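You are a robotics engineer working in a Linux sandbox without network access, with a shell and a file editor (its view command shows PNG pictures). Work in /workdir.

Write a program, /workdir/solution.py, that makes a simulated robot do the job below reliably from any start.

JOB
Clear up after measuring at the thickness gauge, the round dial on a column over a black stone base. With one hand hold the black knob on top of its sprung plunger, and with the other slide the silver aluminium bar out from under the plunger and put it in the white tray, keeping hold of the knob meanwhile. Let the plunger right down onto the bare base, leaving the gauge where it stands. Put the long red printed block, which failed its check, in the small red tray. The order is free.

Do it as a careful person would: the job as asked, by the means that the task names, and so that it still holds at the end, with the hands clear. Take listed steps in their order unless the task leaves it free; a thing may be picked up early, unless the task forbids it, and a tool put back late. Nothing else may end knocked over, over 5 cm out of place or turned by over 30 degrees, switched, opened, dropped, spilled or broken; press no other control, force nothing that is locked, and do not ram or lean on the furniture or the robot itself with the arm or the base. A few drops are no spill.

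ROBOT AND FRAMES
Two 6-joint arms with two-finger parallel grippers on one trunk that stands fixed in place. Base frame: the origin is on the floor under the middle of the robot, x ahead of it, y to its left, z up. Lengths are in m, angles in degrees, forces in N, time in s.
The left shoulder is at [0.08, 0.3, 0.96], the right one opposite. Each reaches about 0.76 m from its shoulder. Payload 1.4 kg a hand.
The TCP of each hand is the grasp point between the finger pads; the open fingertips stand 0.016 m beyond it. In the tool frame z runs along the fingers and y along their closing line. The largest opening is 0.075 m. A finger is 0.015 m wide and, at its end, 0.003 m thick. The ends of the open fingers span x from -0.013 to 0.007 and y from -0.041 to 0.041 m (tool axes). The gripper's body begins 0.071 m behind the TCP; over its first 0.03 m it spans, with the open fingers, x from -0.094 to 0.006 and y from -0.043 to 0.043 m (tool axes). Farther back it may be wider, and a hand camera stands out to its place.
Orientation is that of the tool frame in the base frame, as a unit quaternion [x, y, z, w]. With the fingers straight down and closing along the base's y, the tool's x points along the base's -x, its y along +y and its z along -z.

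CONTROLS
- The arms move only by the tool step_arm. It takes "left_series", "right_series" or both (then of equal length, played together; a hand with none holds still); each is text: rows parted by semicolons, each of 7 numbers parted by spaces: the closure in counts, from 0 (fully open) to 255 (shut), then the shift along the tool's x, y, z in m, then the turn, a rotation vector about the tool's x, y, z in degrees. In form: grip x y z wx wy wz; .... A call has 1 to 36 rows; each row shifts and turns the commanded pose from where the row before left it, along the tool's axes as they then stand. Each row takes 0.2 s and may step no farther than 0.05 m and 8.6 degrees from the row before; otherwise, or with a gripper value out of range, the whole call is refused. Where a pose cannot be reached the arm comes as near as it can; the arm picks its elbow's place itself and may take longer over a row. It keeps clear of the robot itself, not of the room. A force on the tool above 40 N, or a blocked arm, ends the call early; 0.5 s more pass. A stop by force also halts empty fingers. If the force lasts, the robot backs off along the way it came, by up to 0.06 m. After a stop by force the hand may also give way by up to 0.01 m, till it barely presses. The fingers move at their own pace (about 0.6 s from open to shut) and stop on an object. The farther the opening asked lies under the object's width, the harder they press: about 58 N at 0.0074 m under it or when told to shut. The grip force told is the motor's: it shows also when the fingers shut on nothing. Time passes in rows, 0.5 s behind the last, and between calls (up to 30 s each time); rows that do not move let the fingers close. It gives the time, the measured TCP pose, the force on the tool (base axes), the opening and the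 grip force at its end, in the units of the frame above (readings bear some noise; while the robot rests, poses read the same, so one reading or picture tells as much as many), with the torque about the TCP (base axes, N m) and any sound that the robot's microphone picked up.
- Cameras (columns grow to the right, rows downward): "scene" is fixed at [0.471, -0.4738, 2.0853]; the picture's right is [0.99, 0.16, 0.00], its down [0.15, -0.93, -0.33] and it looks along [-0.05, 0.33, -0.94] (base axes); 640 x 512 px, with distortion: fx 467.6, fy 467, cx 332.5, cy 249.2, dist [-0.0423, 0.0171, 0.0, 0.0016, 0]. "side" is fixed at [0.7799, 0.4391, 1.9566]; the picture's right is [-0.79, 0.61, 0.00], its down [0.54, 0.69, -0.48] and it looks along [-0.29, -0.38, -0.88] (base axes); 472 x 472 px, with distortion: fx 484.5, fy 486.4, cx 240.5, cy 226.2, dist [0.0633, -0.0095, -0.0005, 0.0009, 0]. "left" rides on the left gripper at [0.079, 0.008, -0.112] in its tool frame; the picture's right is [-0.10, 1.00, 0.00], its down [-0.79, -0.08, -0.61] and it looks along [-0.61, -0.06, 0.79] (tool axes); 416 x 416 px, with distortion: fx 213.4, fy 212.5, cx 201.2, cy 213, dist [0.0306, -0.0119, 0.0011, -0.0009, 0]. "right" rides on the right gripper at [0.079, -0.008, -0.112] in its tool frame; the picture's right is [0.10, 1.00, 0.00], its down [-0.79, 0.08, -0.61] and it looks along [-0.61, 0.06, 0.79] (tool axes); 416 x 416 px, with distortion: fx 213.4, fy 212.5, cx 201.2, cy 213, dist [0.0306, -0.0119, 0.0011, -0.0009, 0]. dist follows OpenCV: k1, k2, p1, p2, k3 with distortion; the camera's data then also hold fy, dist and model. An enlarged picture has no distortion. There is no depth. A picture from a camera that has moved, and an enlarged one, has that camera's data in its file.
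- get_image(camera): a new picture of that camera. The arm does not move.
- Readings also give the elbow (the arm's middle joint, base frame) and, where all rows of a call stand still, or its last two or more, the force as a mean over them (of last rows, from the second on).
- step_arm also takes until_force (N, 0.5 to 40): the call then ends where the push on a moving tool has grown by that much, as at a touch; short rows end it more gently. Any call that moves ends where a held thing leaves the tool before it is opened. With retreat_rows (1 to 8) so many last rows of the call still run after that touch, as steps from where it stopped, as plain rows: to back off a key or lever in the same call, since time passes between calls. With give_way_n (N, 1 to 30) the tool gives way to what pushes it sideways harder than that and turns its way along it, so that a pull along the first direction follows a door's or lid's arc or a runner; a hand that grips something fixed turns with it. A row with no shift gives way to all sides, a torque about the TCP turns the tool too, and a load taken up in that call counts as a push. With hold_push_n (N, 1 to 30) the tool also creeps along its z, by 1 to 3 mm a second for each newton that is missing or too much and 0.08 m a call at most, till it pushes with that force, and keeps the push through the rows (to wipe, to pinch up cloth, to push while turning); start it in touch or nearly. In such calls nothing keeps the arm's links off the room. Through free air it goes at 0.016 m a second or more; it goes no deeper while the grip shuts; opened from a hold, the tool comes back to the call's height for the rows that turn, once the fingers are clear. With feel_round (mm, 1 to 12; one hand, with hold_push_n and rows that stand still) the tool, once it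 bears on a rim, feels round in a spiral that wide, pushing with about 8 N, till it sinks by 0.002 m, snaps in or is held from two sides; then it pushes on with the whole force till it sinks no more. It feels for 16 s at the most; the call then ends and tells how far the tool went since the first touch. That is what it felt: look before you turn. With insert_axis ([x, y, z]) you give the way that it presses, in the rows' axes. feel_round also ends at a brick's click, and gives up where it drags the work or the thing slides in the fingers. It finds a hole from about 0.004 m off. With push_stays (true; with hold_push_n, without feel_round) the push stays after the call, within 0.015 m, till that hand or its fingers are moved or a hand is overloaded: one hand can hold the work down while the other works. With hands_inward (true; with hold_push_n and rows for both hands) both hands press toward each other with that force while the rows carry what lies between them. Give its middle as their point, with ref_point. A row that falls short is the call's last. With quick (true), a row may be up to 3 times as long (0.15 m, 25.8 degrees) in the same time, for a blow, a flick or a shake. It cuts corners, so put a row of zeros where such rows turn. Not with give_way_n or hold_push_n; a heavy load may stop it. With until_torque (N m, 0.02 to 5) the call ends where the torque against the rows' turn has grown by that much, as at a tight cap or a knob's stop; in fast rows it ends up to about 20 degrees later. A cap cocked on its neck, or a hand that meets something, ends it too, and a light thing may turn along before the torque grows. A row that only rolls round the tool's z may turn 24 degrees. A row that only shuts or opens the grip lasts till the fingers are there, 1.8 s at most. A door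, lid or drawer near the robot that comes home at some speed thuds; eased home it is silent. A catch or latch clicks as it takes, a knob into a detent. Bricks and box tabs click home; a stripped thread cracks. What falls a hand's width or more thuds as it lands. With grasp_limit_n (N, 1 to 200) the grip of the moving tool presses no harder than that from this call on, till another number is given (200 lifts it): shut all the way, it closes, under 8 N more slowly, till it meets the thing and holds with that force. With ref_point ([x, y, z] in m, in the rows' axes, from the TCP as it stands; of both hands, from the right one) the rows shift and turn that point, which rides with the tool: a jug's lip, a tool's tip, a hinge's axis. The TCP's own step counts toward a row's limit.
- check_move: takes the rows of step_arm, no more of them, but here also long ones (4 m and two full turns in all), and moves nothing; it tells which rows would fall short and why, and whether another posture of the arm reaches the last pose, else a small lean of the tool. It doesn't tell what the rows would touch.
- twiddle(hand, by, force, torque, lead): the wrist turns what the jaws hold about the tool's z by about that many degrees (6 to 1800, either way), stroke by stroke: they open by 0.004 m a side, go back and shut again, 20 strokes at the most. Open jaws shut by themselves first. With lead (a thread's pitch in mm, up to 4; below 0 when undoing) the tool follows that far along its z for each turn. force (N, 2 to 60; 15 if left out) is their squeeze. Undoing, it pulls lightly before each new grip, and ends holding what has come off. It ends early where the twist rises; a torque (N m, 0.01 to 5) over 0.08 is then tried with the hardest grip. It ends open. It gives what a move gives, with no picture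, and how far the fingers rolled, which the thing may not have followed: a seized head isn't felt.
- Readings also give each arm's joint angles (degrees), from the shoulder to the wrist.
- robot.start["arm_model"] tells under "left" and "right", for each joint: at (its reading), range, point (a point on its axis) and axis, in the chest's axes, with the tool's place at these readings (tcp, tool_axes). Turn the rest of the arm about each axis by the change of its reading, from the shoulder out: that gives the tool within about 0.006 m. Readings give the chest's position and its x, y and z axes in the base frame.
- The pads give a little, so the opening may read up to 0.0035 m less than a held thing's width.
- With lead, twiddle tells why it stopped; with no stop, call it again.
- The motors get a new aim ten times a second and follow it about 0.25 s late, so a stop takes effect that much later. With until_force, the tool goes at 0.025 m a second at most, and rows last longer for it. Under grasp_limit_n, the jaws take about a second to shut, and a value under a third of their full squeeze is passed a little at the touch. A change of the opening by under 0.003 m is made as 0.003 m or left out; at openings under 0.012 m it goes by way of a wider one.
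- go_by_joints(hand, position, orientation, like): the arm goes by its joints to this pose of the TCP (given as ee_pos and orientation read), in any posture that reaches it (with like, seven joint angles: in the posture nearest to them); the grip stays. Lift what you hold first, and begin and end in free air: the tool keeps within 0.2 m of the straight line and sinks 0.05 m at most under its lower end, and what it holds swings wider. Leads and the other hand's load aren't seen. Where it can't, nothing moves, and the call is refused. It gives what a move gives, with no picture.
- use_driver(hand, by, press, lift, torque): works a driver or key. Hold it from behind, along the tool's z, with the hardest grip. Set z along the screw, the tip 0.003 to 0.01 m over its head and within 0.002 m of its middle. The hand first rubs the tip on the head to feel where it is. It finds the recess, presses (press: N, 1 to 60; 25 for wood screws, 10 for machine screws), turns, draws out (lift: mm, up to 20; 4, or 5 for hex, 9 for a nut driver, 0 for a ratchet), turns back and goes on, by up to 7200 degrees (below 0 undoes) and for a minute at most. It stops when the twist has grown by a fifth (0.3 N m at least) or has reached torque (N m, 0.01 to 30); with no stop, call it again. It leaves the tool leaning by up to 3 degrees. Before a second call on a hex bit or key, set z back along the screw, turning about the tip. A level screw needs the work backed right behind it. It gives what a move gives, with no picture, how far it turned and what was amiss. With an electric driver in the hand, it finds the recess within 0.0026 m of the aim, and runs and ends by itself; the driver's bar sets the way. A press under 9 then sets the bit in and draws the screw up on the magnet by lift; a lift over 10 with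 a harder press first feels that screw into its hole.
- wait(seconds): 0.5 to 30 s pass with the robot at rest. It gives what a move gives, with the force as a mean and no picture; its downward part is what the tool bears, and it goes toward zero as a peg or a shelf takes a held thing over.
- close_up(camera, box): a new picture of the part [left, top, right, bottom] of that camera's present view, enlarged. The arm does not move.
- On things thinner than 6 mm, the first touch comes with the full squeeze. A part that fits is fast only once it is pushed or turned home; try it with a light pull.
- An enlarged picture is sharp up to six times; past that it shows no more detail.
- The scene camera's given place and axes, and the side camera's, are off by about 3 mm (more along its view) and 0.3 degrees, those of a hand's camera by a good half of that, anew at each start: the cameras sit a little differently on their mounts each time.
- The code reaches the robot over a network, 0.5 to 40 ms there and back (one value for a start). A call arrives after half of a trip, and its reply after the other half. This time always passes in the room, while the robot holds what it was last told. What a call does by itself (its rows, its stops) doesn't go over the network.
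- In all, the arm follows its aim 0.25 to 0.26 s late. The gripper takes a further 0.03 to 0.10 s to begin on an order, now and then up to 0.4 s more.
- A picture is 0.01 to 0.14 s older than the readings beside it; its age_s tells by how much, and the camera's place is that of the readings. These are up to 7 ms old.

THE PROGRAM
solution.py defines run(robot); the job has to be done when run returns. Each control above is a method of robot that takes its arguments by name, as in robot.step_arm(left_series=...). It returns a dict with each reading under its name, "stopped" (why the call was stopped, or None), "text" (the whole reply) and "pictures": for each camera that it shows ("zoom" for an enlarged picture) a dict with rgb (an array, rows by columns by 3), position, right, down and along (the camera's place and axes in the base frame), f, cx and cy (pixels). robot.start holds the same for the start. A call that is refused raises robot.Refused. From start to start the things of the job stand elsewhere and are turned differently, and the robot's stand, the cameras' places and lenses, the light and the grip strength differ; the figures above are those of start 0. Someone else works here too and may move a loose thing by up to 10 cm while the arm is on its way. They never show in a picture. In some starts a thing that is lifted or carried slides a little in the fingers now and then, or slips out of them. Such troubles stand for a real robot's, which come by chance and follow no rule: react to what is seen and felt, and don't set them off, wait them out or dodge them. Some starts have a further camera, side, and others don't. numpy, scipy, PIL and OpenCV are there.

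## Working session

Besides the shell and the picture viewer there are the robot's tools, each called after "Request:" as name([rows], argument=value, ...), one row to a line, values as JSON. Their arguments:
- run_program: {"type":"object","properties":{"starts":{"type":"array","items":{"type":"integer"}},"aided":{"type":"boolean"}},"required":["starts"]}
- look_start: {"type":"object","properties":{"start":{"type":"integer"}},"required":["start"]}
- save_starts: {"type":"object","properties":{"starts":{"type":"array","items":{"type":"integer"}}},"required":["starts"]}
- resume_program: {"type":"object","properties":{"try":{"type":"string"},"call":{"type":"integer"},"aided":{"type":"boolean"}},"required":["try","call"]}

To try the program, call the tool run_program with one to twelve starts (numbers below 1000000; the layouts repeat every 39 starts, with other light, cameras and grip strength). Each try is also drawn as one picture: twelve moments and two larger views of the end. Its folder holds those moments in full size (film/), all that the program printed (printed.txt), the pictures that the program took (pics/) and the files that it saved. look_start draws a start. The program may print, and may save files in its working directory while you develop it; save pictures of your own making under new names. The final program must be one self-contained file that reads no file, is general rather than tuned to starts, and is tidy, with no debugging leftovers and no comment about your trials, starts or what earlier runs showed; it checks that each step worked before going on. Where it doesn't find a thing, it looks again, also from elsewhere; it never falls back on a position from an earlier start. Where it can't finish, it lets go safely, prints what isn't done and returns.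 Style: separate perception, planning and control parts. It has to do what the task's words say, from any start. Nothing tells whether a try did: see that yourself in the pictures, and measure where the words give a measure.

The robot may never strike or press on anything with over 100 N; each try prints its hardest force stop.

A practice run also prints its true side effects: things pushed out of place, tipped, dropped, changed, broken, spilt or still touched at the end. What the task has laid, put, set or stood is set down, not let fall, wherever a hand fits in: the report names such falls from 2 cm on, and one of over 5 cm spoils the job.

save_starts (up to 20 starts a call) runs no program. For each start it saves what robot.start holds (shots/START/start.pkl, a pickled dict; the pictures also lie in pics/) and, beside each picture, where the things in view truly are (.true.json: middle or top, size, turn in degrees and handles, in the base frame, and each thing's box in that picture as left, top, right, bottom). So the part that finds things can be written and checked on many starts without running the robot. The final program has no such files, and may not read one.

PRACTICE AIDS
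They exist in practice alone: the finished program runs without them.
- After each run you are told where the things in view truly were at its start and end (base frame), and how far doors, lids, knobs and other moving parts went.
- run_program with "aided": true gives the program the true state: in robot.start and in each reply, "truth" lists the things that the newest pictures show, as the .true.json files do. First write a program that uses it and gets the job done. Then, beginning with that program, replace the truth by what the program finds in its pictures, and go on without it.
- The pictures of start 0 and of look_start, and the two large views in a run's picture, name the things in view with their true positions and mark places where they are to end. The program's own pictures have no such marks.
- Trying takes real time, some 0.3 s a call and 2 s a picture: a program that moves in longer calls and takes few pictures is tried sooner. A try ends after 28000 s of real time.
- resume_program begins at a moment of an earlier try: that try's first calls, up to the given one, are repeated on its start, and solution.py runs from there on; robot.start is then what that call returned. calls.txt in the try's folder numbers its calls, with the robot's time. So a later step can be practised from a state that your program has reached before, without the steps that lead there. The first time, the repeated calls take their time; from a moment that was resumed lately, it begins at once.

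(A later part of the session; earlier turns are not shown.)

```bash
cd /workdir/dev; cat src/45_plans.py
```

```text
# ======================================================================================
# Planning: where to look from, how to take hold and how to set down
# ======================================================================================

HOVER = 0.009                      # of fingers or load over what they are about to go down beside
GRIP_DEPTH = 0.013                 # of the fingertips under a thing's top
KNOB_LIFT, TRAY_LIFT = 0.012, 0.022
KNOB_REACH = 0.0205                # farthest that the knob's middle may lie beyond the TCP and still be held
HANDY, AWKWARD = 6.4, 8            # costs up to which a way of laying a thing down is planned, and kept
LET_GO, EASE_OFF = 0.005, 0.003    # how much wider than a thing the fingers open in a tray, and in a snug one
SNUG = 0.004                       # play under which a thing goes into a tray nose first
PAD_SPAN = 0.027                   # length over which a slanting finger lies against a thing
PIVOT = 0.075                      # from the pads to the point about which the bar turns when they push its end aside
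WALL_GAP = 0.028                   # opening of the fingers that go down round a wall
SKEWS = (0, -10, 10, -20, 20, -30, 30)         # by which the fingers may meet a thing and turn it
COMFORT = np.array([6, 6, 14, 6, 6, 6])        # degrees of room at which a joint costs 1

# tool: the tool's pose in the thing's frame.
Grasp = collections.namedtuple("Grasp", "tool width opening")
# entry, release: the load's poses in the tray's frame as it passes the rim and as it is let go.
# tolerance: what the hand may miss them by, along its heading and across it.
Berth = collections.namedtuple("Berth", "entry release tolerance snug")


def strain(q):
    """Cost of a posture; it grows toward the ends of the joints' ranges."""
    if joint_room(q) < 2.5:
        return np.inf
    return ((COMFORT / (q - JOINT_LOW)) ** 2 + (COMFORT.min() / (JOINT_HIGH - q)) ** 2).sum()


def strain_over(arm, T, shift):
    """The greatest strain on motors or links in a pose and in that pose shifted."""
    return max(strain(model.joints(place)) for model in (arm, Arm(arm.side)) for place in (T, shifted(T, shift)))


def crowding(gap, least=0.002):
    return (0.004 / gap) ** 2 if gap > least else np.inf


def cheapest(options, extra, floor=0.0):
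    """The best of (cost, option) pairs and its whole cost; extra(option) is the part of the
    cost that is slow to work out, and seldom under the floor."""
    best, least = None, np.inf
    for cost, option in sorted(options, key=lambda pair: pair[0]):
        if cost + floor >= least:
            break
        cost += extra(option)
        if cost < least:
            best, least = option, cost
    return best, least


def pinch(rotation, place, tips):
    """The tool with its pads over a place and its lowest fingertip at the given height."""
    lowest = (finger_points(FINGER[:2], 0, 1) @ rotation[2]).min()
    return pose(rotation, (*(place - rotation[:2] @ PAD), tips - lowest))


def viewpoint(arm, point, heading, pitch, space):
    """A posture with the fingers pointing at a point from a safe distance, about as given."""
    straight = (arm.heading_to(point) - heading + 180) % 360 - 180
    options = []
    distances = (0.08, 0.1, 0.13, 0.16, 0.2)
    for back, share, steepness in itertools.product(distances, np.linspace(0, 1, 6), (0, -10, 10, -20)):
        rotation = tool_rotation(heading + share * straight, pitch + share * (50 - pitch) + steepness)
        T = pose(rotation, point - back * rotation[:, 2])
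        options.append((strain_over(arm, T, 0.01 * Z) + 20 * back + share + abs(steepness) / 30, arm.joints(T)))
    hand = hand_spheres(OPEN)
    return cheapest(options, lambda q: crowding(space.clearance(arm, q, hand), 0.035))[0]


def lookouts(arm, space):
    """Postures from which a hand's camera has the bench in view, piece by piece. Until the bench
    is known, the arm stays drawn back."""
    if space.bench is None:
        return [at_rest(swing) for swing in (0, -35, 30)]
    beside = apply(inverse(space.bench), arm.root)[1]
    points = [apply(space.bench, (0.08, beside + arm.mirror * inward, 0.1)) for inward in (0, 0.2, 0.4, -0.2, -0.4)]
    postures = [viewpoint(arm, point, arm.heading_to(point), 75, space) for point in points]
    return [q for q in postures if q is not None]


def gripped(thing, T, grasp):
    """A thing in the tool frame, once the fingers at T have shut on it and squared it up."""
    load = inverse(T) @ thing.pose
    across = load[:3, np.abs(load[1, :2]).argmax()]
    squaring = Rotation.align_vectors([Y], [across * np.sign(across[1])])[0].as_rotvec()
    load = swivel(PAD, 1, np.degrees(squaring)) @ load
    return thing.at(shifted(load, -apply(load @ grasp.tool, PAD)[1] * Y))


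def skewed(tool, width, skew, room):
    """A grasp that meets a thing askew by some degrees, with some room beside the fingers."""
    span = width / np.cos(np.radians(skew)) + PAD_SPAN * abs(np.tan(np.radians(skew)))
    return Grasp(swivel(apply(tool, PAD), skew) @ tool, width, min(span + room, OPEN))


def holds(thing, leaning=False):
    """Tool poses and widths for pinching a lying thing from above, at its middle or toward its
    nearer end. At the farthest reach the fingers take it by the very edge. Of a leaning thing
    they may take the farther end, and less of its height."""
    for heading, pitch in itertools.product((0, 90, 180, 270), range(30, 125, 5)):
        along, across = np.abs(thing.size[:2] @ turn(Z, heading)[:2, :2])
        offsets = [0, 0.27 * along] if along > across and (pitch < 60 or leaning) else [0]
        offsets += [-0.27 * along] if leaning else [along / 2 - 0.007] if pitch < 40 else []
        for offset, depth in itertools.product(offsets, (GRIP_DEPTH, 0.008)[:1 + leaning]) if across < OPEN else ():
            place = -offset * turn(Z, heading)[:2, 0]
            yield pinch(tool_rotation(heading, pitch), place, thing.size[2] - depth), across


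def off_centre(thing, tool):
    """Cost of holding a thing away from its middle; it leaps where little of the pads is on it."""
    offset = np.abs(apply(tool, PAD)[:2])
    return 20 * offset.sum() + 5 * ((thing.size[:2] / 2 - offset).min() < 0.009)


def approach(arm, thing, tool, width, space, skews=SKEWS):
    """The best grasp that leads to a hold, and its cost. That favours a square grasp with room
    beside the fingers, a steep hand and the thing's middle."""
    options = []
    for skew in skews if width < OPEN - 0.02 else (0,):
        for room in (0.026,) if skew else (0.012, 0.026):
            grasp = skewed(tool, width, skew, room)
            options.append((strain_over(arm, thing.pose @ grasp.tool, 0.04 * Z) + (skew / 15) ** 2
                            + 0.008 / (grasp.opening - width), grasp))

    def crowded(grasp):
        stages = [(0, grasp.opening)]
        stages += [] if thing.level else [(0.035, grasp.opening), (0, (grasp.opening + width) / 2), (0, width)]
        return crowding(min(space.clearance(arm, arm.joints(shifted(thing.pose @ grasp.tool, rise * Z)),
                                            hand_spheres(opening, 0.005, 0.004)) for rise, opening in stages))

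    best, cost = cheapest(options, crowded)
    return best, cost + ((heading_and_pitch(tool)[1] - 65) / 45) ** 2 + off_centre(thing, tool)


def beds(kind, tray):
    """The ways in which a thing lies in the middle of a tray with play all round: (yaw, play)."""
    yaws = np.arange(0, 360, 3)
    plays = np.array([(tray.size[:2] / 2 - TRAY_WALL - np.abs(turn(Z, yaw)[:2, :2]) @ kind.size[:2] / 2).min()
                      for yaw in yaws])
    return [(yaw, play) for yaw, play in zip(yaws, plays) if play > 0.62 * plays.max()]


def berths(load, tray):
    """Ways to lower the load, whose pose is that in the tool frame, to the floor of a tray. A snug
    fit is entered nose first and on a slant, so that the nose finds the wall."""
    by_ends = abs(load.pose[1, 0]) > 0.7
    for yaw, play in beds(load, tray):
        if play > SNUG:
            tilts, slant, tolerance = range(-20, 21, 5), 0, (min(play / 3, 0.003),) * 2
        elif by_ends:
            tilts, slant, tolerance = (0,), 0, (0.002, play / 3)
        else:
            tilts, slant, tolerance = (-12, 12), 1, (0.0017, 0.0013)
        for tilt in tilts:
            lying = load.at(pose(turn(Z, yaw) @ turn(Y, tilt)))
            nose = slant * np.sign(tilt) * turn(Z, yaw)[:, 0]
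            centred = shifted(lying.pose, (*-lying.middle[:2], -lying.corners()[:, 2].min()))
            yield Berth(shifted(centred, tray.size[2] * Z - 0.0025 * nose),
                        shifted(centred, TRAY_FLOOR * Z + 0.007 * nose), tolerance, play <= SNUG)


def placement(arm, load, width, tray, space, near=None):
    """The best berth in which the load is let go as low as the fingers can follow, and its cost."""
    to_tool, options = inverse(load.pose), []
    for berth in berths(load, tray):
        T = tray.pose @ berth.release @ to_tool
        way_in = difference(T, tray.pose @ berth.entry @ to_tool)[0] + 2 * HOVER * Z
        fall = load.at(berth.release).middle[2] - TRAY_FLOOR - load.size[2] / 2
        cost = (strain_over(arm, T, way_in) + fall / 0.008 + (0.0008 / min(berth.tolerance)) ** 2
                + (min(heading_and_pitch(T)[1] - 55, 0) / 30) ** 2)
        options.append((cost + (0 if near is None else apart(T, near)[1] / 15), berth))
    hand = hand_spheres(width + LET_GO, 0.003, 0.005)

    def rise(berth):
        spheres = carried(tray.pose @ berth.release @ to_tool, hand)
        return next((height for height in np.arange(0, 0.017, 0.001)
                     if space.gaps(spheres + (0, 0, height, 0)).min() > 0.0025), np.inf)

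    def extra(berth):
        if space.link_gap(arm.link_spheres(arm.joints(tray.pose @ berth.release @ to_tool))) < 0.005:
            return np.inf
        height = rise(berth)
        tail = load.at(berth.release).corners()[:, 2].max() - load.size[2] + height
        return height / 0.008 + (max(tail - tray.size[2] + 0.002, 0) / 0.002 if berth.snug else 0)

    best, cost = cheapest(options, extra)
    return best and best._replace(release=shifted(best.release, rise(best) * Z)), cost


def free_spots(thing, space, origin):
    """Poses on the bench near the origin that keep a thing apart from all others."""
    beside = apply(inverse(space.bench), origin)[1]
    for x, y in itertools.product((0.06, 0.09, 0.13), beside + np.linspace(-0.25, 0.25, 11)):
        spot = space.bench @ pose(place=(x, y, 0))
        if all(other.distance(spot[None, :3, 3])[0] > thing.size[0] / 2 + 0.02 for other in space.things):
            yield from (spot @ pose(turn(Z, yaw)) for yaw in range(0, 360, 15))


def stopover(arm, load, tray, space, origin):
    """The tool's pose for setting its load down on the bench, near the origin, and its cost. If
    there is a tray, the load has to lie so that it can be taken anew in a way that serves for that."""
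    suited = [(tool, width) for tool, width in (holds(load) if tray else ())
              if placement(arm, load.at(inverse(tool)), width, tray, space)[1] < HANDY]
    if tray and not suited:
        return None, np.inf
    hand = hand_spheres(OPEN, padding=0.004)
    leanings = {tilt: load.at(pose()).tipped(Y, tilt).pose @ inverse(load.pose) for tilt in (0, -8, 8, -16, 16)}
    options = [(strain_over(arm, spot @ tool, 0.03 * Z) + 4 * np.linalg.norm(spot[:2, 3] - origin[:2]) + abs(tilt) / 4,
                (spot, spot @ tool)) for spot in free_spots(load, space, origin) for tilt, tool in leanings.items()]

    def extra(option):
        spot, T = option
        if space.clearance(arm, arm.joints(T), hand) < 0.003:
            return np.inf
        return min((approach(arm, load.at(spot), *hold, space, (0,))[1] for hold in suited), default=0)

    best, cost = cheapest(options, extra, 2.5)
    return best and best[1], cost


def grasps(arm, thing, space):
    """All ways of taking a lying thing: their cost, the grasp, and the thing in the tool frame."""
    for tool, width in holds(thing, not thing.level):
        grasp, cost = approach(arm, thing, tool, width, space)
        if grasp:
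            yield cost, grasp, thing.at(inverse(tool))


def choose_grasp(arm, thing, tray, space, near=None):
    """The best grasp that also serves to lay the thing in the tray; failing that, the best one
    that serves for a stopover; or None."""
    options = [(cost + (0 if near is None else apart(thing.pose @ grasp.tool, near)[1] / 15), (grasp, load))
               for cost, grasp, load in grasps(arm, thing, space)]

    def direct(option):
        cost = placement(arm, option[1], option[0].width, tray, space)[1]
        return cost if cost < HANDY else np.inf

    best, least = cheapest(options, direct)
    for cost, (grasp, load) in sorted(options, key=lambda pair: pair[0])[:3]:
        if least > cost + AWKWARD and stopover(arm, load, tray, space, thing.middle)[1] < np.inf:
            return grasp
    return best and best[0]


def knob_pose(arm, plunger, rotation):
    """The pose of the tool, turned as given, for holding the knob, and its cost. It stays as far
    short of the knob as the arm needs for working the plunger; at worst the links are stretched out."""
    knob = apply(plunger.pose, KNOB_HEIGHT * Z)
    options = [(short / 0.004 + (short / 0.008) ** 4, pose(rotation, knob - rotation @ (PAD / 2 + short * Z)))
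               for short in np.arange(0, KNOB_REACH + 0.01, 0.001)]

    def effort(T):
        places = [shifted(T, rise * Z) for rise in (-BAR.size[2], 0, KNOB_LIFT)]
        motors, links = (max(strain(model.joints(place)) for place in places) for model in (arm, Arm(arm.side)))
        return max(motors, min(links, AWKWARD))

    return cheapest(options, effort)


def knob_grasp(arm, plunger, space):
    """The best pose of the tool for holding the knob, and its cost. At the farthest reach the
    hand points upward and takes the knob with the fingertips."""
    options, hand = [], hand_spheres(OPEN)
    for swing, pitch in [*itertools.product((0, -15, 15, -30, 30), (15, 5, 25, -5)), (0, -21)]:
        T, cost = knob_pose(arm, plunger, tool_rotation(arm.heading_to(plunger.middle) + swing, pitch))
        options.append((cost + abs(swing) / 60 + abs(pitch - 15) / 60, T))
    return cheapest(options, lambda T: crowding(space.clearance(arm, arm.joints(T), hand) / 4))


def last_rest(bar, gauge, way):
    """The shift that draws the bar this way as far as the gauge's base still bears it, or None
    if it is about there."""
    bounds = gauge.size[:2] / 2 - 0.012
    wanted = apply(inverse(gauge.pose), bar.middle + 0.1 * way)
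    shift = apply(gauge.pose, (*np.clip(wanted[:2], -bounds, bounds), wanted[2])) - bar.middle
    return shift if np.linalg.norm(shift) > 0.012 else None


def way_off(arm, T, bar, plunger, space):
    """The shifts that draw the held bar clear of the plunger, and then away. They lead back along
    the hand's heading, or as far aside as there is room for where that keeps the bar over the bench."""
    options, hand = [], hand_spheres(bar.size[1])
    for angle in range(-60, 61, 10):
        way = turn(Z, angle) @ np.cross(Z, T[:3, 1])
        length = max(((plunger.middle - bar.corners()) @ way).max(), 0) + 0.016
        shifts = np.array([length * way + 0.004 * Z, 0.024 * way + 0.012 * Z])
        from_edge = apply(inverse(space.bench), bar.middle + shifts.sum(0))[0]
        options.append((abs(angle) / 25 + max(0.035 - from_edge, 0) / 0.01, shifts))

    def extra(shifts):
        stops = [arm.joints(shifted(T, shift)) for shift in (shifts[0] / 2, shifts[0], shifts.sum(0))]
        return max(strain(q) / 4 + crowding(space.clearance(arm, q, hand)) for q in stops)

    best, _ = cheapest(options, extra)
    return options[len(options) // 2][1] if best is None else best


def swept(arm, bar, T):
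    """The tool's pose and the bar, once open fingers that meet its end askew have swung aside and
    turned it into line with them."""
    along = bar.pose[:3, 0] * np.sign(bar.pose[:3, 0] @ T[:3, 2])
    pivot, aside = apply(T, PAD) + PIVOT * along, PIVOT * along @ T[:3, 1]
    if abs(aside) < 0.01:
        return T, bar
    T = swivel(arm.root, np.degrees(aside / np.linalg.norm(pivot - arm.root))) @ T
    return T, bar.at(swivel(pivot, -np.degrees(np.arcsin(along @ T[:3, 1]))) @ bar.pose)


def end_grasp(arm, bar, gauge, space):
    """A grasp of the bar from its nearer end, and its cost. Where the arm cannot line up with the
    bar, it is askew. The grasp that is kept for the tray is as far in as there is room for."""
    end = np.sign((arm.root - bar.middle) @ bar.pose[:3, 0])
    heading = 90 + 90 * end
    swing = np.clip((arm.heading_to(bar.middle) - yaw_of(bar.pose) - heading + 180) % 360 - 180, -42, 42)
    care = 1.0 if (bar.middle - gauge.middle) @ bar.pose[:3, 0] * end > 0.025 else 0.3
    options, insets = [], np.arange(0.012, 0.05, 0.004)
    for pitch, inset, share in itertools.product(range(8, 52, 2), insets, (0, 0.4, 0.7, 0.85, 1)):
        tool = pinch(tool_rotation(heading, pitch), np.array([end * (bar.size[0] / 2 - inset), 0]), 0.005)
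        grasp = skewed(tool, bar.size[1], share * swing, 0.02)
        T = bar.pose @ grasp.tool
        poise = 25 * (0.05 - inset) + min((pitch - 39) ** 2 / 64, abs(pitch - 39) / 8)
        options.append((strain_over(arm, T, 0.05 * np.cross(Z, T[:3, 1])) + 8 * share + care * poise, grasp))

    def extra(grasp):
        T, hand = bar.pose @ grasp.tool, hand_spheres(grasp.opening, 0.005)
        beside = (hand[:, 3] == 0) & (apply(grasp.tool, hand[:, :3])[:, 2] < bar.size[2])
        gaps = [space.gaps(carried(backed(place, way), hand[~beside])).min()
                for place in (T, swept(arm, bar, T)[0]) for way in (0, 0.03, 0.06)]
        return 4 * crowding(min(gaps)) + crowding(space.clearance(arm, arm.joints(T), hand)) / 10

    return cheapest(options, extra)


def extraction(arm, bar, gauge, space):
    """The cost of taking the bar off the gauge, its last grasp, and the bar in the tool frame."""
    total = 0.0
    for _ in range(2):
        grasp, cost = end_grasp(arm, bar, gauge, space)
        if grasp is None:
            return np.inf, None, None
        T, bar = swept(arm, bar, bar.pose @ grasp.tool)
        load, total = gripped(bar, T, grasp), total + cost
        shift = last_rest(load.at(T @ load.pose), gauge, np.cross(Z, T[:3, 1]))
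        if shift is None:
            break
        bar = load.at(shifted(T, shift) @ load.pose)
    return total, grasp, load


# ======================================================================================
# Planning: bringing a tray within reach
# ======================================================================================

def in_place(T, home):
    """Whether a tray has gone so little from its place that it may be left there."""
    distance, angle = apart(T, home)
    return distance < 0.042 and angle < 25


def tray_gaps(tray, space):
    """How far a tray is from the bench's front edge, and from each other thing."""
    points = apply(tray.pose, along_outline(*tray.size[:2] / 2, 0.005, 0.01, 0.01)[:, :3])
    from_edge = apply(inverse(space.bench), points)[:, 0]
    return np.min([from_edge, *(thing.distance(points) for thing in space.things)], axis=1)


def slides_freely(tray, goal, space):
    """Whether a tray stays on the bench and apart from other things on its way to the goal."""
    space = Space([thing for thing in space.things if not is_over(thing, tray)], space.bench)
    least = np.minimum(tray_gaps(tray, space), 0.01) - 0.001
    stops = [tray.at(between(tray.pose, goal, share)) for share in np.linspace(0, 1, 9)]
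    return all((tray_gaps(stop, space) > least).all() for stop in stops)


def needs_lifting(tray, goal, space):
    """Whether a tray has far to go, and something is in its way."""
    return apart(tray.pose, goal)[0] > 0.17 and not slides_freely(tray, goal, space)


def wall_holds(tray, firm):
    """Tool poses for pinching a wall of a tray from above, some way in from its nearer end, with
    their costs. A firm hold is a deep one."""
    bites = [(0.036, 0.012)] + ([] if firm else [(0.024, 0.007), (0.028, 0.007)])
    for heading, side in itertools.product((0, 90, 180, 270), (-1, 1)):
        rotation = turn(Z, heading)[:2, :2]
        along, across = np.abs(tray.size[:2] @ rotation) / 2
        for pitch, (inset, depth) in itertools.product((27, 30, *range(33, 90, 6)), bites):
            place = rotation @ (inset - along, side * (across - TRAY_WALL / 2))
            tool = pinch(tool_rotation(heading, pitch), place, tray.size[2] - depth)
            yield 0.014 / depth + ((pitch - 65) / 45) ** 2, tool


def wall_grasp(arm, tray, goal, space):
    """The best grasp of a wall for moving a tray to the goal, and its cost."""
    options, hand, crowded = [], hand_spheres(WALL_GAP, 0.003, 0.003), space.including(tray)
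    for cost, tool in wall_holds(tray, needs_lifting(tray, goal, space)):
        cost += strain_over(arm, goal @ tool, 0.03 * Z)
        for skew in (0, -15, 15, -30, 30) if cost < np.inf else ():
            first = swivel(apply(tool, PAD), skew) @ tool
            options.append((cost + strain_over(arm, tray.pose @ first, 0.03 * Z) + (skew / 25) ** 2, (first, tool)))

    def extra(option):
        first, last = arm.joints(tray.pose @ option[0]), arm.joints(goal @ option[1])
        return crowding(crowded.clearance(arm, first, hand)) + crowding(space.clearance(arm, last, hand))

    best, cost = cheapest(options, extra)
    return best and Grasp(best[0], TRAY_WALL, WALL_GAP), cost


def near_places(arm, tray, home, space):
    """Poses near its home to which a tray can be slid toward an arm, with their costs."""
    for distance, bearing, spin in itertools.product((0.02, 0.035, 0.08, 0.11, 0.14), (0, -25, 25), range(-44, 45, 11)):
        way = -turn(Z, arm.heading_to(home[:3, 3]) + bearing)[:, 0]
        T = shifted(swivel(home[:3, 3], spin) @ home, distance * way)
        if slides_freely(tray, T, space):
            yield 3 * distance + abs(spin) / 200 + 3 * (not in_place(T, home)), T


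def home_places(arm, tray, home, space):
    """The home of a tray and poses that are well within its place, with their costs."""
    yield 0, home
    for cost, T in near_places(arm, tray.at(home), home, space):
        if in_place(between(home, T, 2), home):
            yield 2 + cost, T


def far_places(arm, tray, home, space):
    """Free poses on the bench, all round an arm, to which a tray can be carried, with their costs."""
    inward = -turn(Z, arm.heading_to(home[:3, 3]))[:, 0]
    for swing, distance in itertools.product(range(-60, 61, 5), np.arange(0.1, 0.31, 0.04)):
        moved = tray.at(swivel(arm.root, swing) @ shifted(home, distance * inward))
        depth = apply(inverse(space.bench), moved.corners())[:, 0].max()
        if tray_gaps(moved, space).min() > 0.03 and depth < WORK_STRIP - 0.02:
            yield 3 * apart(moved.pose, home)[0], moved.pose


def serving(places, arm, tray, home, loads, space):
    """Adds to the cost of each place for a tray that of laying one of the loads, as grasps() gives
    them, in it there. A tray that its load fills has to stay in place: it could not be moved back."""
    snug = beds(loads[0][2], tray)[0][1] < SNUG
    for cost, T in places(arm, tray, home, space):
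        if in_place(T, home) or not snug:
            there = space.including(tray.at(T))
            laying = [(taking, placement(arm, load, grasp.width, tray.at(T), there)[1])
                      for taking, grasp, load in loads]
            yield cost + min((sum(pair) for pair in laying if pair[1] < HANDY), default=np.inf), T


# ======================================================================================
# Planning: pushing a thing to where it can be taken
# ======================================================================================

TIP_ROOM, TIP_FRICTION = 0.007, 0.25           # of the shut fingertips as they go down beside a thing, and on it
SHUT_HAND = hand_spheres(0, 0.003, 0.004)

# tool: the tool's pose in the thing's frame; shift: its way from there; outcome: the thing after that.
Push = collections.namedtuple("Push", "tool shift outcome")


def shut_tips(T, thing):
    """Points on the shut fingers of a tool at T that are lower than a thing's top."""
    points = apply(T, SHUT_HAND[:, :3])
    return points[points[:, 2] < thing.corners()[:, 2].max()]


def pushed(thing, tips, shift):
    """A thing on the bench once some points have shoved it, going by a shift."""
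    half = thing.size[:2] / 2
    for points in np.linspace(tips, tips + shift, 60):
        own = apply(inverse(thing.pose), points)[:, :2]
        depths = half - np.abs(own)
        deepest = depths.min(1).argmax()
        face = depths[deepest].argmin()
        if depths[deepest, face] > 0:
            normal = -np.sign(own[deepest, face]) * thing.pose[:3, face]
            tangent, swing = np.cross(Z, normal), np.cross(Z, points[deepest] - thing.middle) / np.linalg.norm(half)
            mobility = np.eye(3) + np.outer(swing, swing)
            sticking = np.linalg.solve(mobility, shift)
            drag = np.clip(sticking @ tangent / max(sticking @ normal, 1e-6), -TIP_FRICTION, TIP_FRICTION)
            force = normal + drag * tangent
            force *= depths[deepest, face] / (normal @ mobility @ force)
            spin = np.degrees(swing @ force / np.linalg.norm(half))
            thing = thing.at(shifted(swivel(thing.middle, spin) @ thing.pose, force))
    return thing


def pushing_pose(arm, thing, spot, inward, shift, space):
    """The best pose of the tool for pushing a thing, from beside a spot on it, and its cost."""
    options = []
    for swing, pitch in itertools.product(range(-45, 46, 15), range(25, 66, 5)):
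        T = pinch(tool_rotation(arm.heading_to(spot) + swing, pitch), spot[:2], spot[2])
        T = shifted(T, -(((shut_tips(T, thing) - spot) @ inward).max() + TIP_ROOM) * inward)
        options.append((max(strain_over(arm, shifted(T, way), 0.03 * Z) for way in (0, shift)) + abs(swing) / 90, T))
    return cheapest(options, lambda T: crowding(min(
        space.clearance(arm, arm.joints(shifted(T, share * shift)), SHUT_HAND) for share in (0, 0.5, 1))))


def choose_push(arm, thing, space):
    """The best push of the shut fingertips for making a thing easy to take, or None."""
    options = []
    for edge in along_outline(*thing.size[:2] / 2, 0.002, thing.size[2] - GRIP_DEPTH, 0.017):
        spot, inward = apply(thing.pose, edge[:3]), thing.pose[:3, :3] @ np.cross(Z, edge[3:])
        for angle, length in itertools.product((0, -30, 30), (0.03, 0.05)):
            shift = length * turn(Z, angle) @ inward
            T, cost = pushing_pose(arm, thing, spot, inward, shift, space)
            if T is not None:
                push = Push(inverse(thing.pose) @ T, shift, pushed(thing, shut_tips(T, thing), shift))
                depth = apply(inverse(space.bench), push.outcome.corners())[:, 0].max()
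                if depth < WORK_STRIP and slides_freely(thing, push.outcome.pose, space):
                    options.append((cost + 10 * length + abs(angle) / 60, push))

    def taking(push):
        costs = sorted(way[0] for way in grasps(arm, push.outcome, space))
        return np.mean((costs + [AWKWARD] * 2)[:3]) if costs else np.inf

    return cheapest(options, taking, 1)[0]
```

```bash
cd /workdir/dev; sed -n 1,400p src/60_job.py
```

```text
# ======================================================================================
# Control: the skills
# ======================================================================================

FIRM_GRIP, LIGHT_GRIP = 40, 20     # N


class Worker:
    """What one hand can do with the help of the eyes."""

    def __init__(self, hand, eyes):
        self.hand, self.eyes = hand, eyes
        self.mate = None           # the worker of the other hand
        self.width = None          # of what it holds
        self.knob = None           # while it holds the knob: its pose with the plunger right down
        self.baffled = False       # whether its last look found nothing

    # ---- getting about

    def space(self, *ignored):
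        return Space(self.eyes.others(*ignored), self.eyes.bench, self.eyes.rig.other(self.hand).spheres())

    def travel(self, q):
        """Goes to a posture clear of everything; with a load, as low as it can."""
        hand = self.hand
        if joint_room(q) < 0:
            raise Setback(f"the {hand.side} arm does not reach that far")
        way = (hand.arm, hand.joints, q, hand.shape(), self.space())
        if hand.load:
            hand.move(low_path(*way) or find_path(*way, 0.012) or any_path(*way), CARRY)
            self.check_load()
        else:
            hand.move(any_path(*way), TRAVEL)

    def withdraw(self):
        hand, space = self.hand, self.space()
        if space.clearance(hand.arm, hand.joints, hand.shape()) < (0.008 if hand.load else 0.02):
            hand.move(way_out(hand.arm, hand.joints, hand.shape(), space), SLOW)

    def depart(self, shift):
        """Glides away from a place by a shift or, if the arm cannot, by some other way out."""
        hand = self.hand
        path = straight_path(hand.arm, hand.joints, shifted(hand.pose, shift))
        hand.move(path or way_out(hand.arm, hand.joints, hand.shape(), self.space()), SLOW)

    def park(self, swing=-30):
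        self.withdraw()
        self.travel(at_rest(swing))

    # ---- looking

    def locate(self, kind):
        """Finds a thing from above; if need be with the arms out of the way, or with the hands'
        own cameras."""
        if self.eyes.confirm(kind):
            return
        if self.hand.load:
            self.eyes.rig.wait(1.5)
            if self.eyes.find(kind):
                return
            self.stop_over(None)
        crew = [worker for worker in (self, self.mate) if worker.knob is None and not worker.hand.load]
        for swing in (0, -40, 25):
            for worker in crew:
                with contextlib.suppress(Setback):
                    worker.park(swing)
            if self.eyes.find(kind):
                return
        if not any(worker.scout(kind) for worker in crew):
            raise Lost(f"the {kind.name} is not to be seen")

    def scout(self, kind):
        """Whether the hand's camera finds a thing from one of its lookouts, and again from close by."""
        hand, eyes = self.hand, self.eyes
        hand.open()
        for q in lookouts(hand.arm, self.space(kind)):
            with contextlib.suppress(Setback):
                self.travel(q)
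                if eyes.search(kind, hand.side):
                    point = eyes[kind].middle
                    return bool(self.view(point, hand.arm.heading_to(point), 55, kind, spread=0.008))
            eyes.doubt(kind)
        self.park()
        return False

    def inspect(self, kind):
        """Looks from close by for a thing that may have fallen, or been knocked aside."""
        eyes, point = self.eyes, self.eyes[kind].middle
        near = [other for other in eyes.others(PLUNGER, BLOCK, BAR) if other.distance(point[None])[0] < 0.06]
        q = viewpoint(self.hand.arm, point, self.hand.arm.heading_to(point), 75, self.space())
        if q is None:
            return False
        self.hand.open()
        self.travel(q)
        for other in near:
            eyes.look(self.hand, other, spread=0.003)
        return eyes.look_round(self.hand, kind, 0.021, SURE) or eyes.look_round(self.hand, kind, 0.054, SURE)

    def trace(self, kind):
        """Finds the block or the bar, which may lie on or in another thing, or lean against it."""
        eyes = self.eyes
        if eyes.knows(kind) and not eyes.trusts(kind) and self.inspect(kind):
            return
        if not (eyes.trusts(kind) and eyes.bearers(kind)):
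            self.locate(kind)
            if eyes.bearers(kind) and not self.inspect(kind):
                raise Setback(f"the {kind.name} is not to be made out")

    def look(self, *kinds, spread=0.002):
        """Gives those of the things that the hand's camera finds; the first has to be among them.
        If one look after another fails, it is the calibration that has been led astray."""
        seen = self.eyes.look(self.hand, *kinds, spread=spread)
        if not seen:
            if self.baffled:
                self.hand.calibration.unlearn()
            self.eyes.rig.wait(2)
            seen = self.eyes.look(self.hand, *kinds, spread=spread + 0.003)
        self.baffled = not seen
        if not seen:
            self.eyes.doubt(kinds[0])
            raise Setback(f"the {kinds[0].name} is not where it was")
        return seen

    def view(self, point, heading, pitch, *kinds, spread=0.003):
        """Looks at things from a distance."""
        self.travel(viewpoint(self.hand.arm, point, heading, pitch, self.space()))
        return self.look(*kinds, spread=spread)

    def align(self, wanted, tolerances, *kinds):
        """Looks and corrects until the hand is seen to be at the pose that wanted() gives."""
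        hand = self.hand
        for _ in range(6):
            goal = wanted()
            weights = strictness(goal, *tolerances)
            if max(np.divide(apart(hand.pose, goal), (CREEP, 3))) > 1:
                hand.creep(goal, weights, 0)
            hand.settle(goal, 1.3 * weights)
            self.look(*kinds, spread=0.001)
            if hand.miss(wanted(), weights) <= 1:
                return
        if hand.miss(wanted(), weights) > 2:
            raise Setback(f"the {hand.side} hand does not line up with the {kinds[0].name}")

    def descend(self, corners, tolerances, near_enough):
        """Creeps down through some poses. Where the hand stays above its way, it ends over the
        last pose if it is near enough to that, and else goes back up."""
        hand, corners, sag = self.hand, [self.hand.pose, *corners], self.hand.sag
        stops = [between(a, b, share) for a, b in zip(corners, corners[1:])
                 for share in np.linspace(0, 1, max(round(apart(a, b)[0] / CREEP), 1) + 1)[1:]]
        end = stops[-1]
        for stop in stops:
            hand.creep(stop, strictness(stop, *tolerances, 0.003), 1)
            if hand.pose[2, 3] > stop[2, 3] + 0.005:
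                hand.relax(sag)
                if hand.pose[2, 3] > end[2, 3] + near_enough:
                    hand.glide(corners[0])
                    raise Setback(f"something is in the way of the {hand.side} hand")
                end = shifted(end, (hand.pose[2, 3] - end[2, 3]) * Z)
                break
        hand.settle(end, strictness(end, *tolerances, 0.003), 1)

    # ---- picking and placing

    def take(self, kind, grasp, force=FIRM_GRIP):
        hand = self.hand
        hand.shut(force)
        if not hand.grips(grasp.width):
            self.eyes.doubt(kind)
            raise Setback(f"the {kind.name} is not squarely between the fingers")
        hand.load, self.width = gripped(self.eyes[kind], hand.pose, grasp), grasp.width
        self.eyes.forget(kind)

    def check_load(self):
        if not self.hand.grips(self.width):
            raise Setback(f"the {self.hand.load.name} has slipped out of the fingers")

    def fallen(self):
        """The load as it comes to lie if it leaves the fingers now."""
        held = self.hand.held
        return held.resting() if len(held.walls) else next(resting_places(held, self.eyes.others(held), 0))

    def let_go(self, room):
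        self.check_load()
        self.eyes.keep(self.fallen())
        self.hand.open(self.width + room)

    def reach_down(self, grasp, *scene):
        """Brings the open fingers down round the last of these things, which lies in the first."""
        hand, eyes, kind = self.hand, self.eyes, scene[-1]
        above = GRIP_DEPTH + HOVER + max(BENCH + brim(scene[0]) - apply(eyes[kind].pose, eyes[kind].size * Z)[2], 0)
        across = np.clip((grasp.opening - grasp.width) / 6, 0.0008, 0.002)

        def over(height):
            T = eyes[kind].pose @ grasp.tool
            return shifted(T, height * (Z - T[2, 1] * T[:3, 1]))

        hand.open(grasp.opening)
        self.travel(hand.arm.joints(over(above + HOVER / 2)))
        self.look(*scene)
        self.align(lambda: over(above), (0.003, across, 0.003), *scene)
        self.descend([over(0)], (0.003, 1.5 * across), 0.006)

    def pick(self, kind, tray):
        """Takes a lying thing, in a way that serves for the tray."""
        hand, eyes = self.hand, self.eyes

        def choose(near=None):
            grasp = choose_grasp(hand.arm, eyes[kind], eyes[tray], self.space(kind), near)
            if grasp is None:
                raise OutOfReach(f"the {kind.name} or the {tray.name} is out of reach")
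            return grasp

        scene = eyes.bearers(kind) + [kind]
        if scene[0].name != tray.name:
            self.locate(tray)
        first = choose()
        hand.open()
        if kind not in self.view(eyes[kind].middle, *heading_and_pitch(eyes[kind].pose @ first.tool), *scene):
            eyes.doubt(kind)
            raise Setback(f"the {kind.name} is not where it was")
        if scene[0].name != tray.name and not eyes.confirm(tray):
            raise Setback(f"the {tray.name} is not where it was")
        grasp = choose(near=eyes[kind].pose @ first.tool)
        self.reach_down(grasp, *scene)
        self.take(kind, grasp)
        if scene[0].name == GAUGE.name:
            self.withdraw()
        else:
            self.depart((brim(scene[0]) + 0.008) * Z)

    def nudge(self, kind):
        """Pushes a thing that cannot be taken where it lies on the bench to a place where it can."""
        hand, eyes, point = self.hand, self.eyes, self.eyes[kind].middle
        hand.open()
        self.view(point, hand.arm.heading_to(point), 45, kind)
        push = not eyes.bearers(kind) and choose_push(hand.arm, eyes[kind], self.space(kind))
        if not push:
            raise Setback(f"the {kind.name} is out of reach")
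        self.reach_down(Grasp(push.tool, 0, 0), kind)
        eyes.keep(push.outcome)
        eyes.doubt(kind)
        hand.creep(shifted(hand.pose, push.shift), strictness(hand.pose, 0.004, 0.004, 0.003), 0)
        self.depart(0.035 * Z - 0.1 * push.shift)

    def clear_rim(self, tray):
        """Raises a load that has slipped and hangs so low that it may have pushed the tray."""
        droop = BENCH + tray.size[2] + HOVER - self.hand.held.corners()[:, 2].min()
        if droop > HOVER / 3:
            self.eyes.handled.add(tray.name)
            self.depart((droop + HOVER / 2) * Z)

    def carry_over(self, tray, T):
        """Brings the load over a tray; if that has gone, the hand goes back to clear the view."""
        hand, eyes, start, stood = self.hand, self.eyes, self.hand.pose, self.eyes[tray].pose
        self.travel(hand.arm.joints(T))
        with contextlib.suppress(Setback):
            self.look(tray, spread=0.003)
        self.clear_rim(tray)
        if apart(eyes[tray].pose, stood)[0] > 0.025:
            eyes.doubt(tray)
        if not eyes.trusts(tray):
            self.travel(hand.arm.joints(shifted(start, max(hand.pose[2, 3] - start[2, 3], 0) * Z)))
            raise Setback(f"the {tray.name} is not where it was")

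    def lay(self, tray):
        """Lays the load in a tray; False if it is not held in a way that serves for that."""
        hand, eyes, kind = self.hand, self.eyes, self.hand.load

        def plan(near=None):
            berth, cost = placement(hand.arm, hand.load, self.width, eyes[tray], self.space(), near)
            return berth if cost < (AWKWARD if near is None else 2 * AWKWARD) else None

        def tool(load_pose, height=0.0):
            return shifted(eyes[tray].pose @ load_pose @ inverse(hand.load.pose), height * Z)

        berth = plan()
        if berth:
            self.carry_over(tray, tool(berth.entry, 1.6 * HOVER))
            berth = plan(near=tool(berth.release))
        if berth is None:
            return False
        self.align(lambda: tool(berth.entry, HOVER), (*berth.tolerance, 0.003), tray)
        self.check_load()
        self.descend([tool(berth.entry), tool(berth.release)], 1.3 * np.array(berth.tolerance), 0.01)
        if berth.snug and hand.pose[2, 3] < tool(berth.release)[2, 3] - 0.002:
            self.lift_to(tool(berth.release)[2, 3])
        self.let_go(EASE_OFF if berth.snug else LET_GO)
        eyes.doubt(kind)
        (self.work_free_of if berth.snug else self.rise_from)(tray)
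        return True

    def lift_to(self, height):
        T = self.hand.pose
        self.hand.creep(shifted(T, (height - T[2, 3]) * Z), strictness(T, 0.003, 0.002, 0.002), 2)

    def work_free_of(self, tray):
        """Rises from a snug tray. If the fingers are wedged in it, it is set down again; they
        close on what lies in it, and let that go from higher up."""
        hand, low = self.hand, self.hand.pose
        self.rise_from(tray)
        for height in (0.008, 0.012, 0.016):
            if not self.eyes.hangs_on(hand, tray, low):
                return
            hand.creep(low, strictness(low, 0.003, 0.003, 0.002), 2)
            hand.shut(LIGHT_GRIP)
            self.lift_to(low[2, 3] + height)
            hand.open(self.width + EASE_OFF)
            self.rise_from(tray)

    def rise_from(self, tray):
        hand = self.hand
        clear = max(BENCH + tray.size[2], hand.pose[2, 3] - 0.004) + 0.025
        hand.creep(shifted(hand.pose, 0.012 * Z), strictness(hand.pose, 0.003, 0.002, 0.005), 0)
        for _ in range(3):
            self.depart((clear - hand.pose[2, 3]) * Z)
            if hand.pose[2, 3] > clear - 0.01:
                return

    def stop_over(self, tray):
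        """Sets the load down on the bench; given a tray, so that it can be taken anew for that."""
        hand = self.hand
        T, _ = stopover(hand.arm, hand.load, tray and self.eyes[tray], self.space(), hand.held.middle)
        if T is None:
            raise OutOfReach(f"there is no good place for the {hand.load.name}")
        self.travel(hand.arm.joints(shifted(T, 0.025 * Z)))
        hand.creep(shifted(T, -0.003 * Z), strictness(T, 0.004, 0.004, 0.003), 1)
        self.let_go(0.02)
        self.withdraw()

    def put(self, kind, tray):
        """One go at getting a thing into a tray, from wherever it is now."""
        hand, eyes, stopovers = self.hand, self.eyes, 0
        for _ in range(4):
            if hand.load:
                self.locate(tray)
            if not hand.load:
                self.trace(kind)
                if eyes.knows(tray) and lies_in(eyes[kind], eyes[tray]):
                    return
                self.pick(kind, tray)
            if self.lay(tray):
                self.look(tray, spread=0.003)
                if eyes.look_round(hand, kind, 0.021, CERTAIN) and lies_in(eyes[kind], eyes[tray]):
                    return
                eyes.doubt(kind)
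            elif stopovers < 2:
                self.stop_over(tray)
                stopovers += 1
            else:
                raise OutOfReach(f"the {tray.name} is too far off")
        raise Setback(f"the {kind.name} does not lie in the {tray.name}")

    def lift_tray_to(self, T):
        """Carries the tray, level, to over a pose of the tool; held up on the way, it goes back."""
        hand, arm = self.hand, self.hand.arm
        path = level_path(arm, *(arm.joints(shifted(end, TRAY_LIFT * Z)) for end in (hand.pose, T)),
                          hand.shape(), self.space())
        path = path and [hand.joints, *path]
        try:
            hand.move(path, CARRY)
        except Setback:
            if path and hand.grips(self.width):
                reached = np.abs(np.array(path) - hand.joints).max(1).argmin()
                hand.move([hand.joints, *path[reached::-1]], CARRY)
            raise
        self.check_load()

    def move_tray(self, tray, offset):
        """Pinches a wall of a tray and slides it to a pose, given in the frame of its home; round
        what is in the way, it is carried."""
        hand, eyes = self.hand, self.eyes

        def goal():
            return eyes.home(tray) @ offset

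        def choose():
            grasp, _ = wall_grasp(hand.arm, eyes[tray], goal(), self.space(tray))
            if grasp is None:
                raise Setback(f"the {tray.name} is out of reach")
            return grasp

        heading, pitch = heading_and_pitch(eyes[tray].pose @ choose().tool)
        hand.open()
        self.withdraw()
        self.view(eyes[tray].middle, heading, pitch, tray)
        grasp = choose()
        self.reach_down(grasp, tray)
        stood = eyes[tray]
        contents = [thing for thing in eyes.others(tray) if is_over(thing, stood)]
        place = goal()
        eyes.handled.add(tray.name)
        lifted = needs_lifting(stood, place, self.space(tray))
        self.take(tray, grasp, FIRM_GRIP if lifted else LIGHT_GRIP)
        try:
            eyes.forget(*contents)
            T = shifted(place @ inverse(hand.held.pose) @ hand.pose, 0.001 * Z)
            if lifted:
                self.lift_tray_to(T)
            hand.creep(T, strictness(T, 0.003, 0.003, 0.002), 3)
        finally:
```

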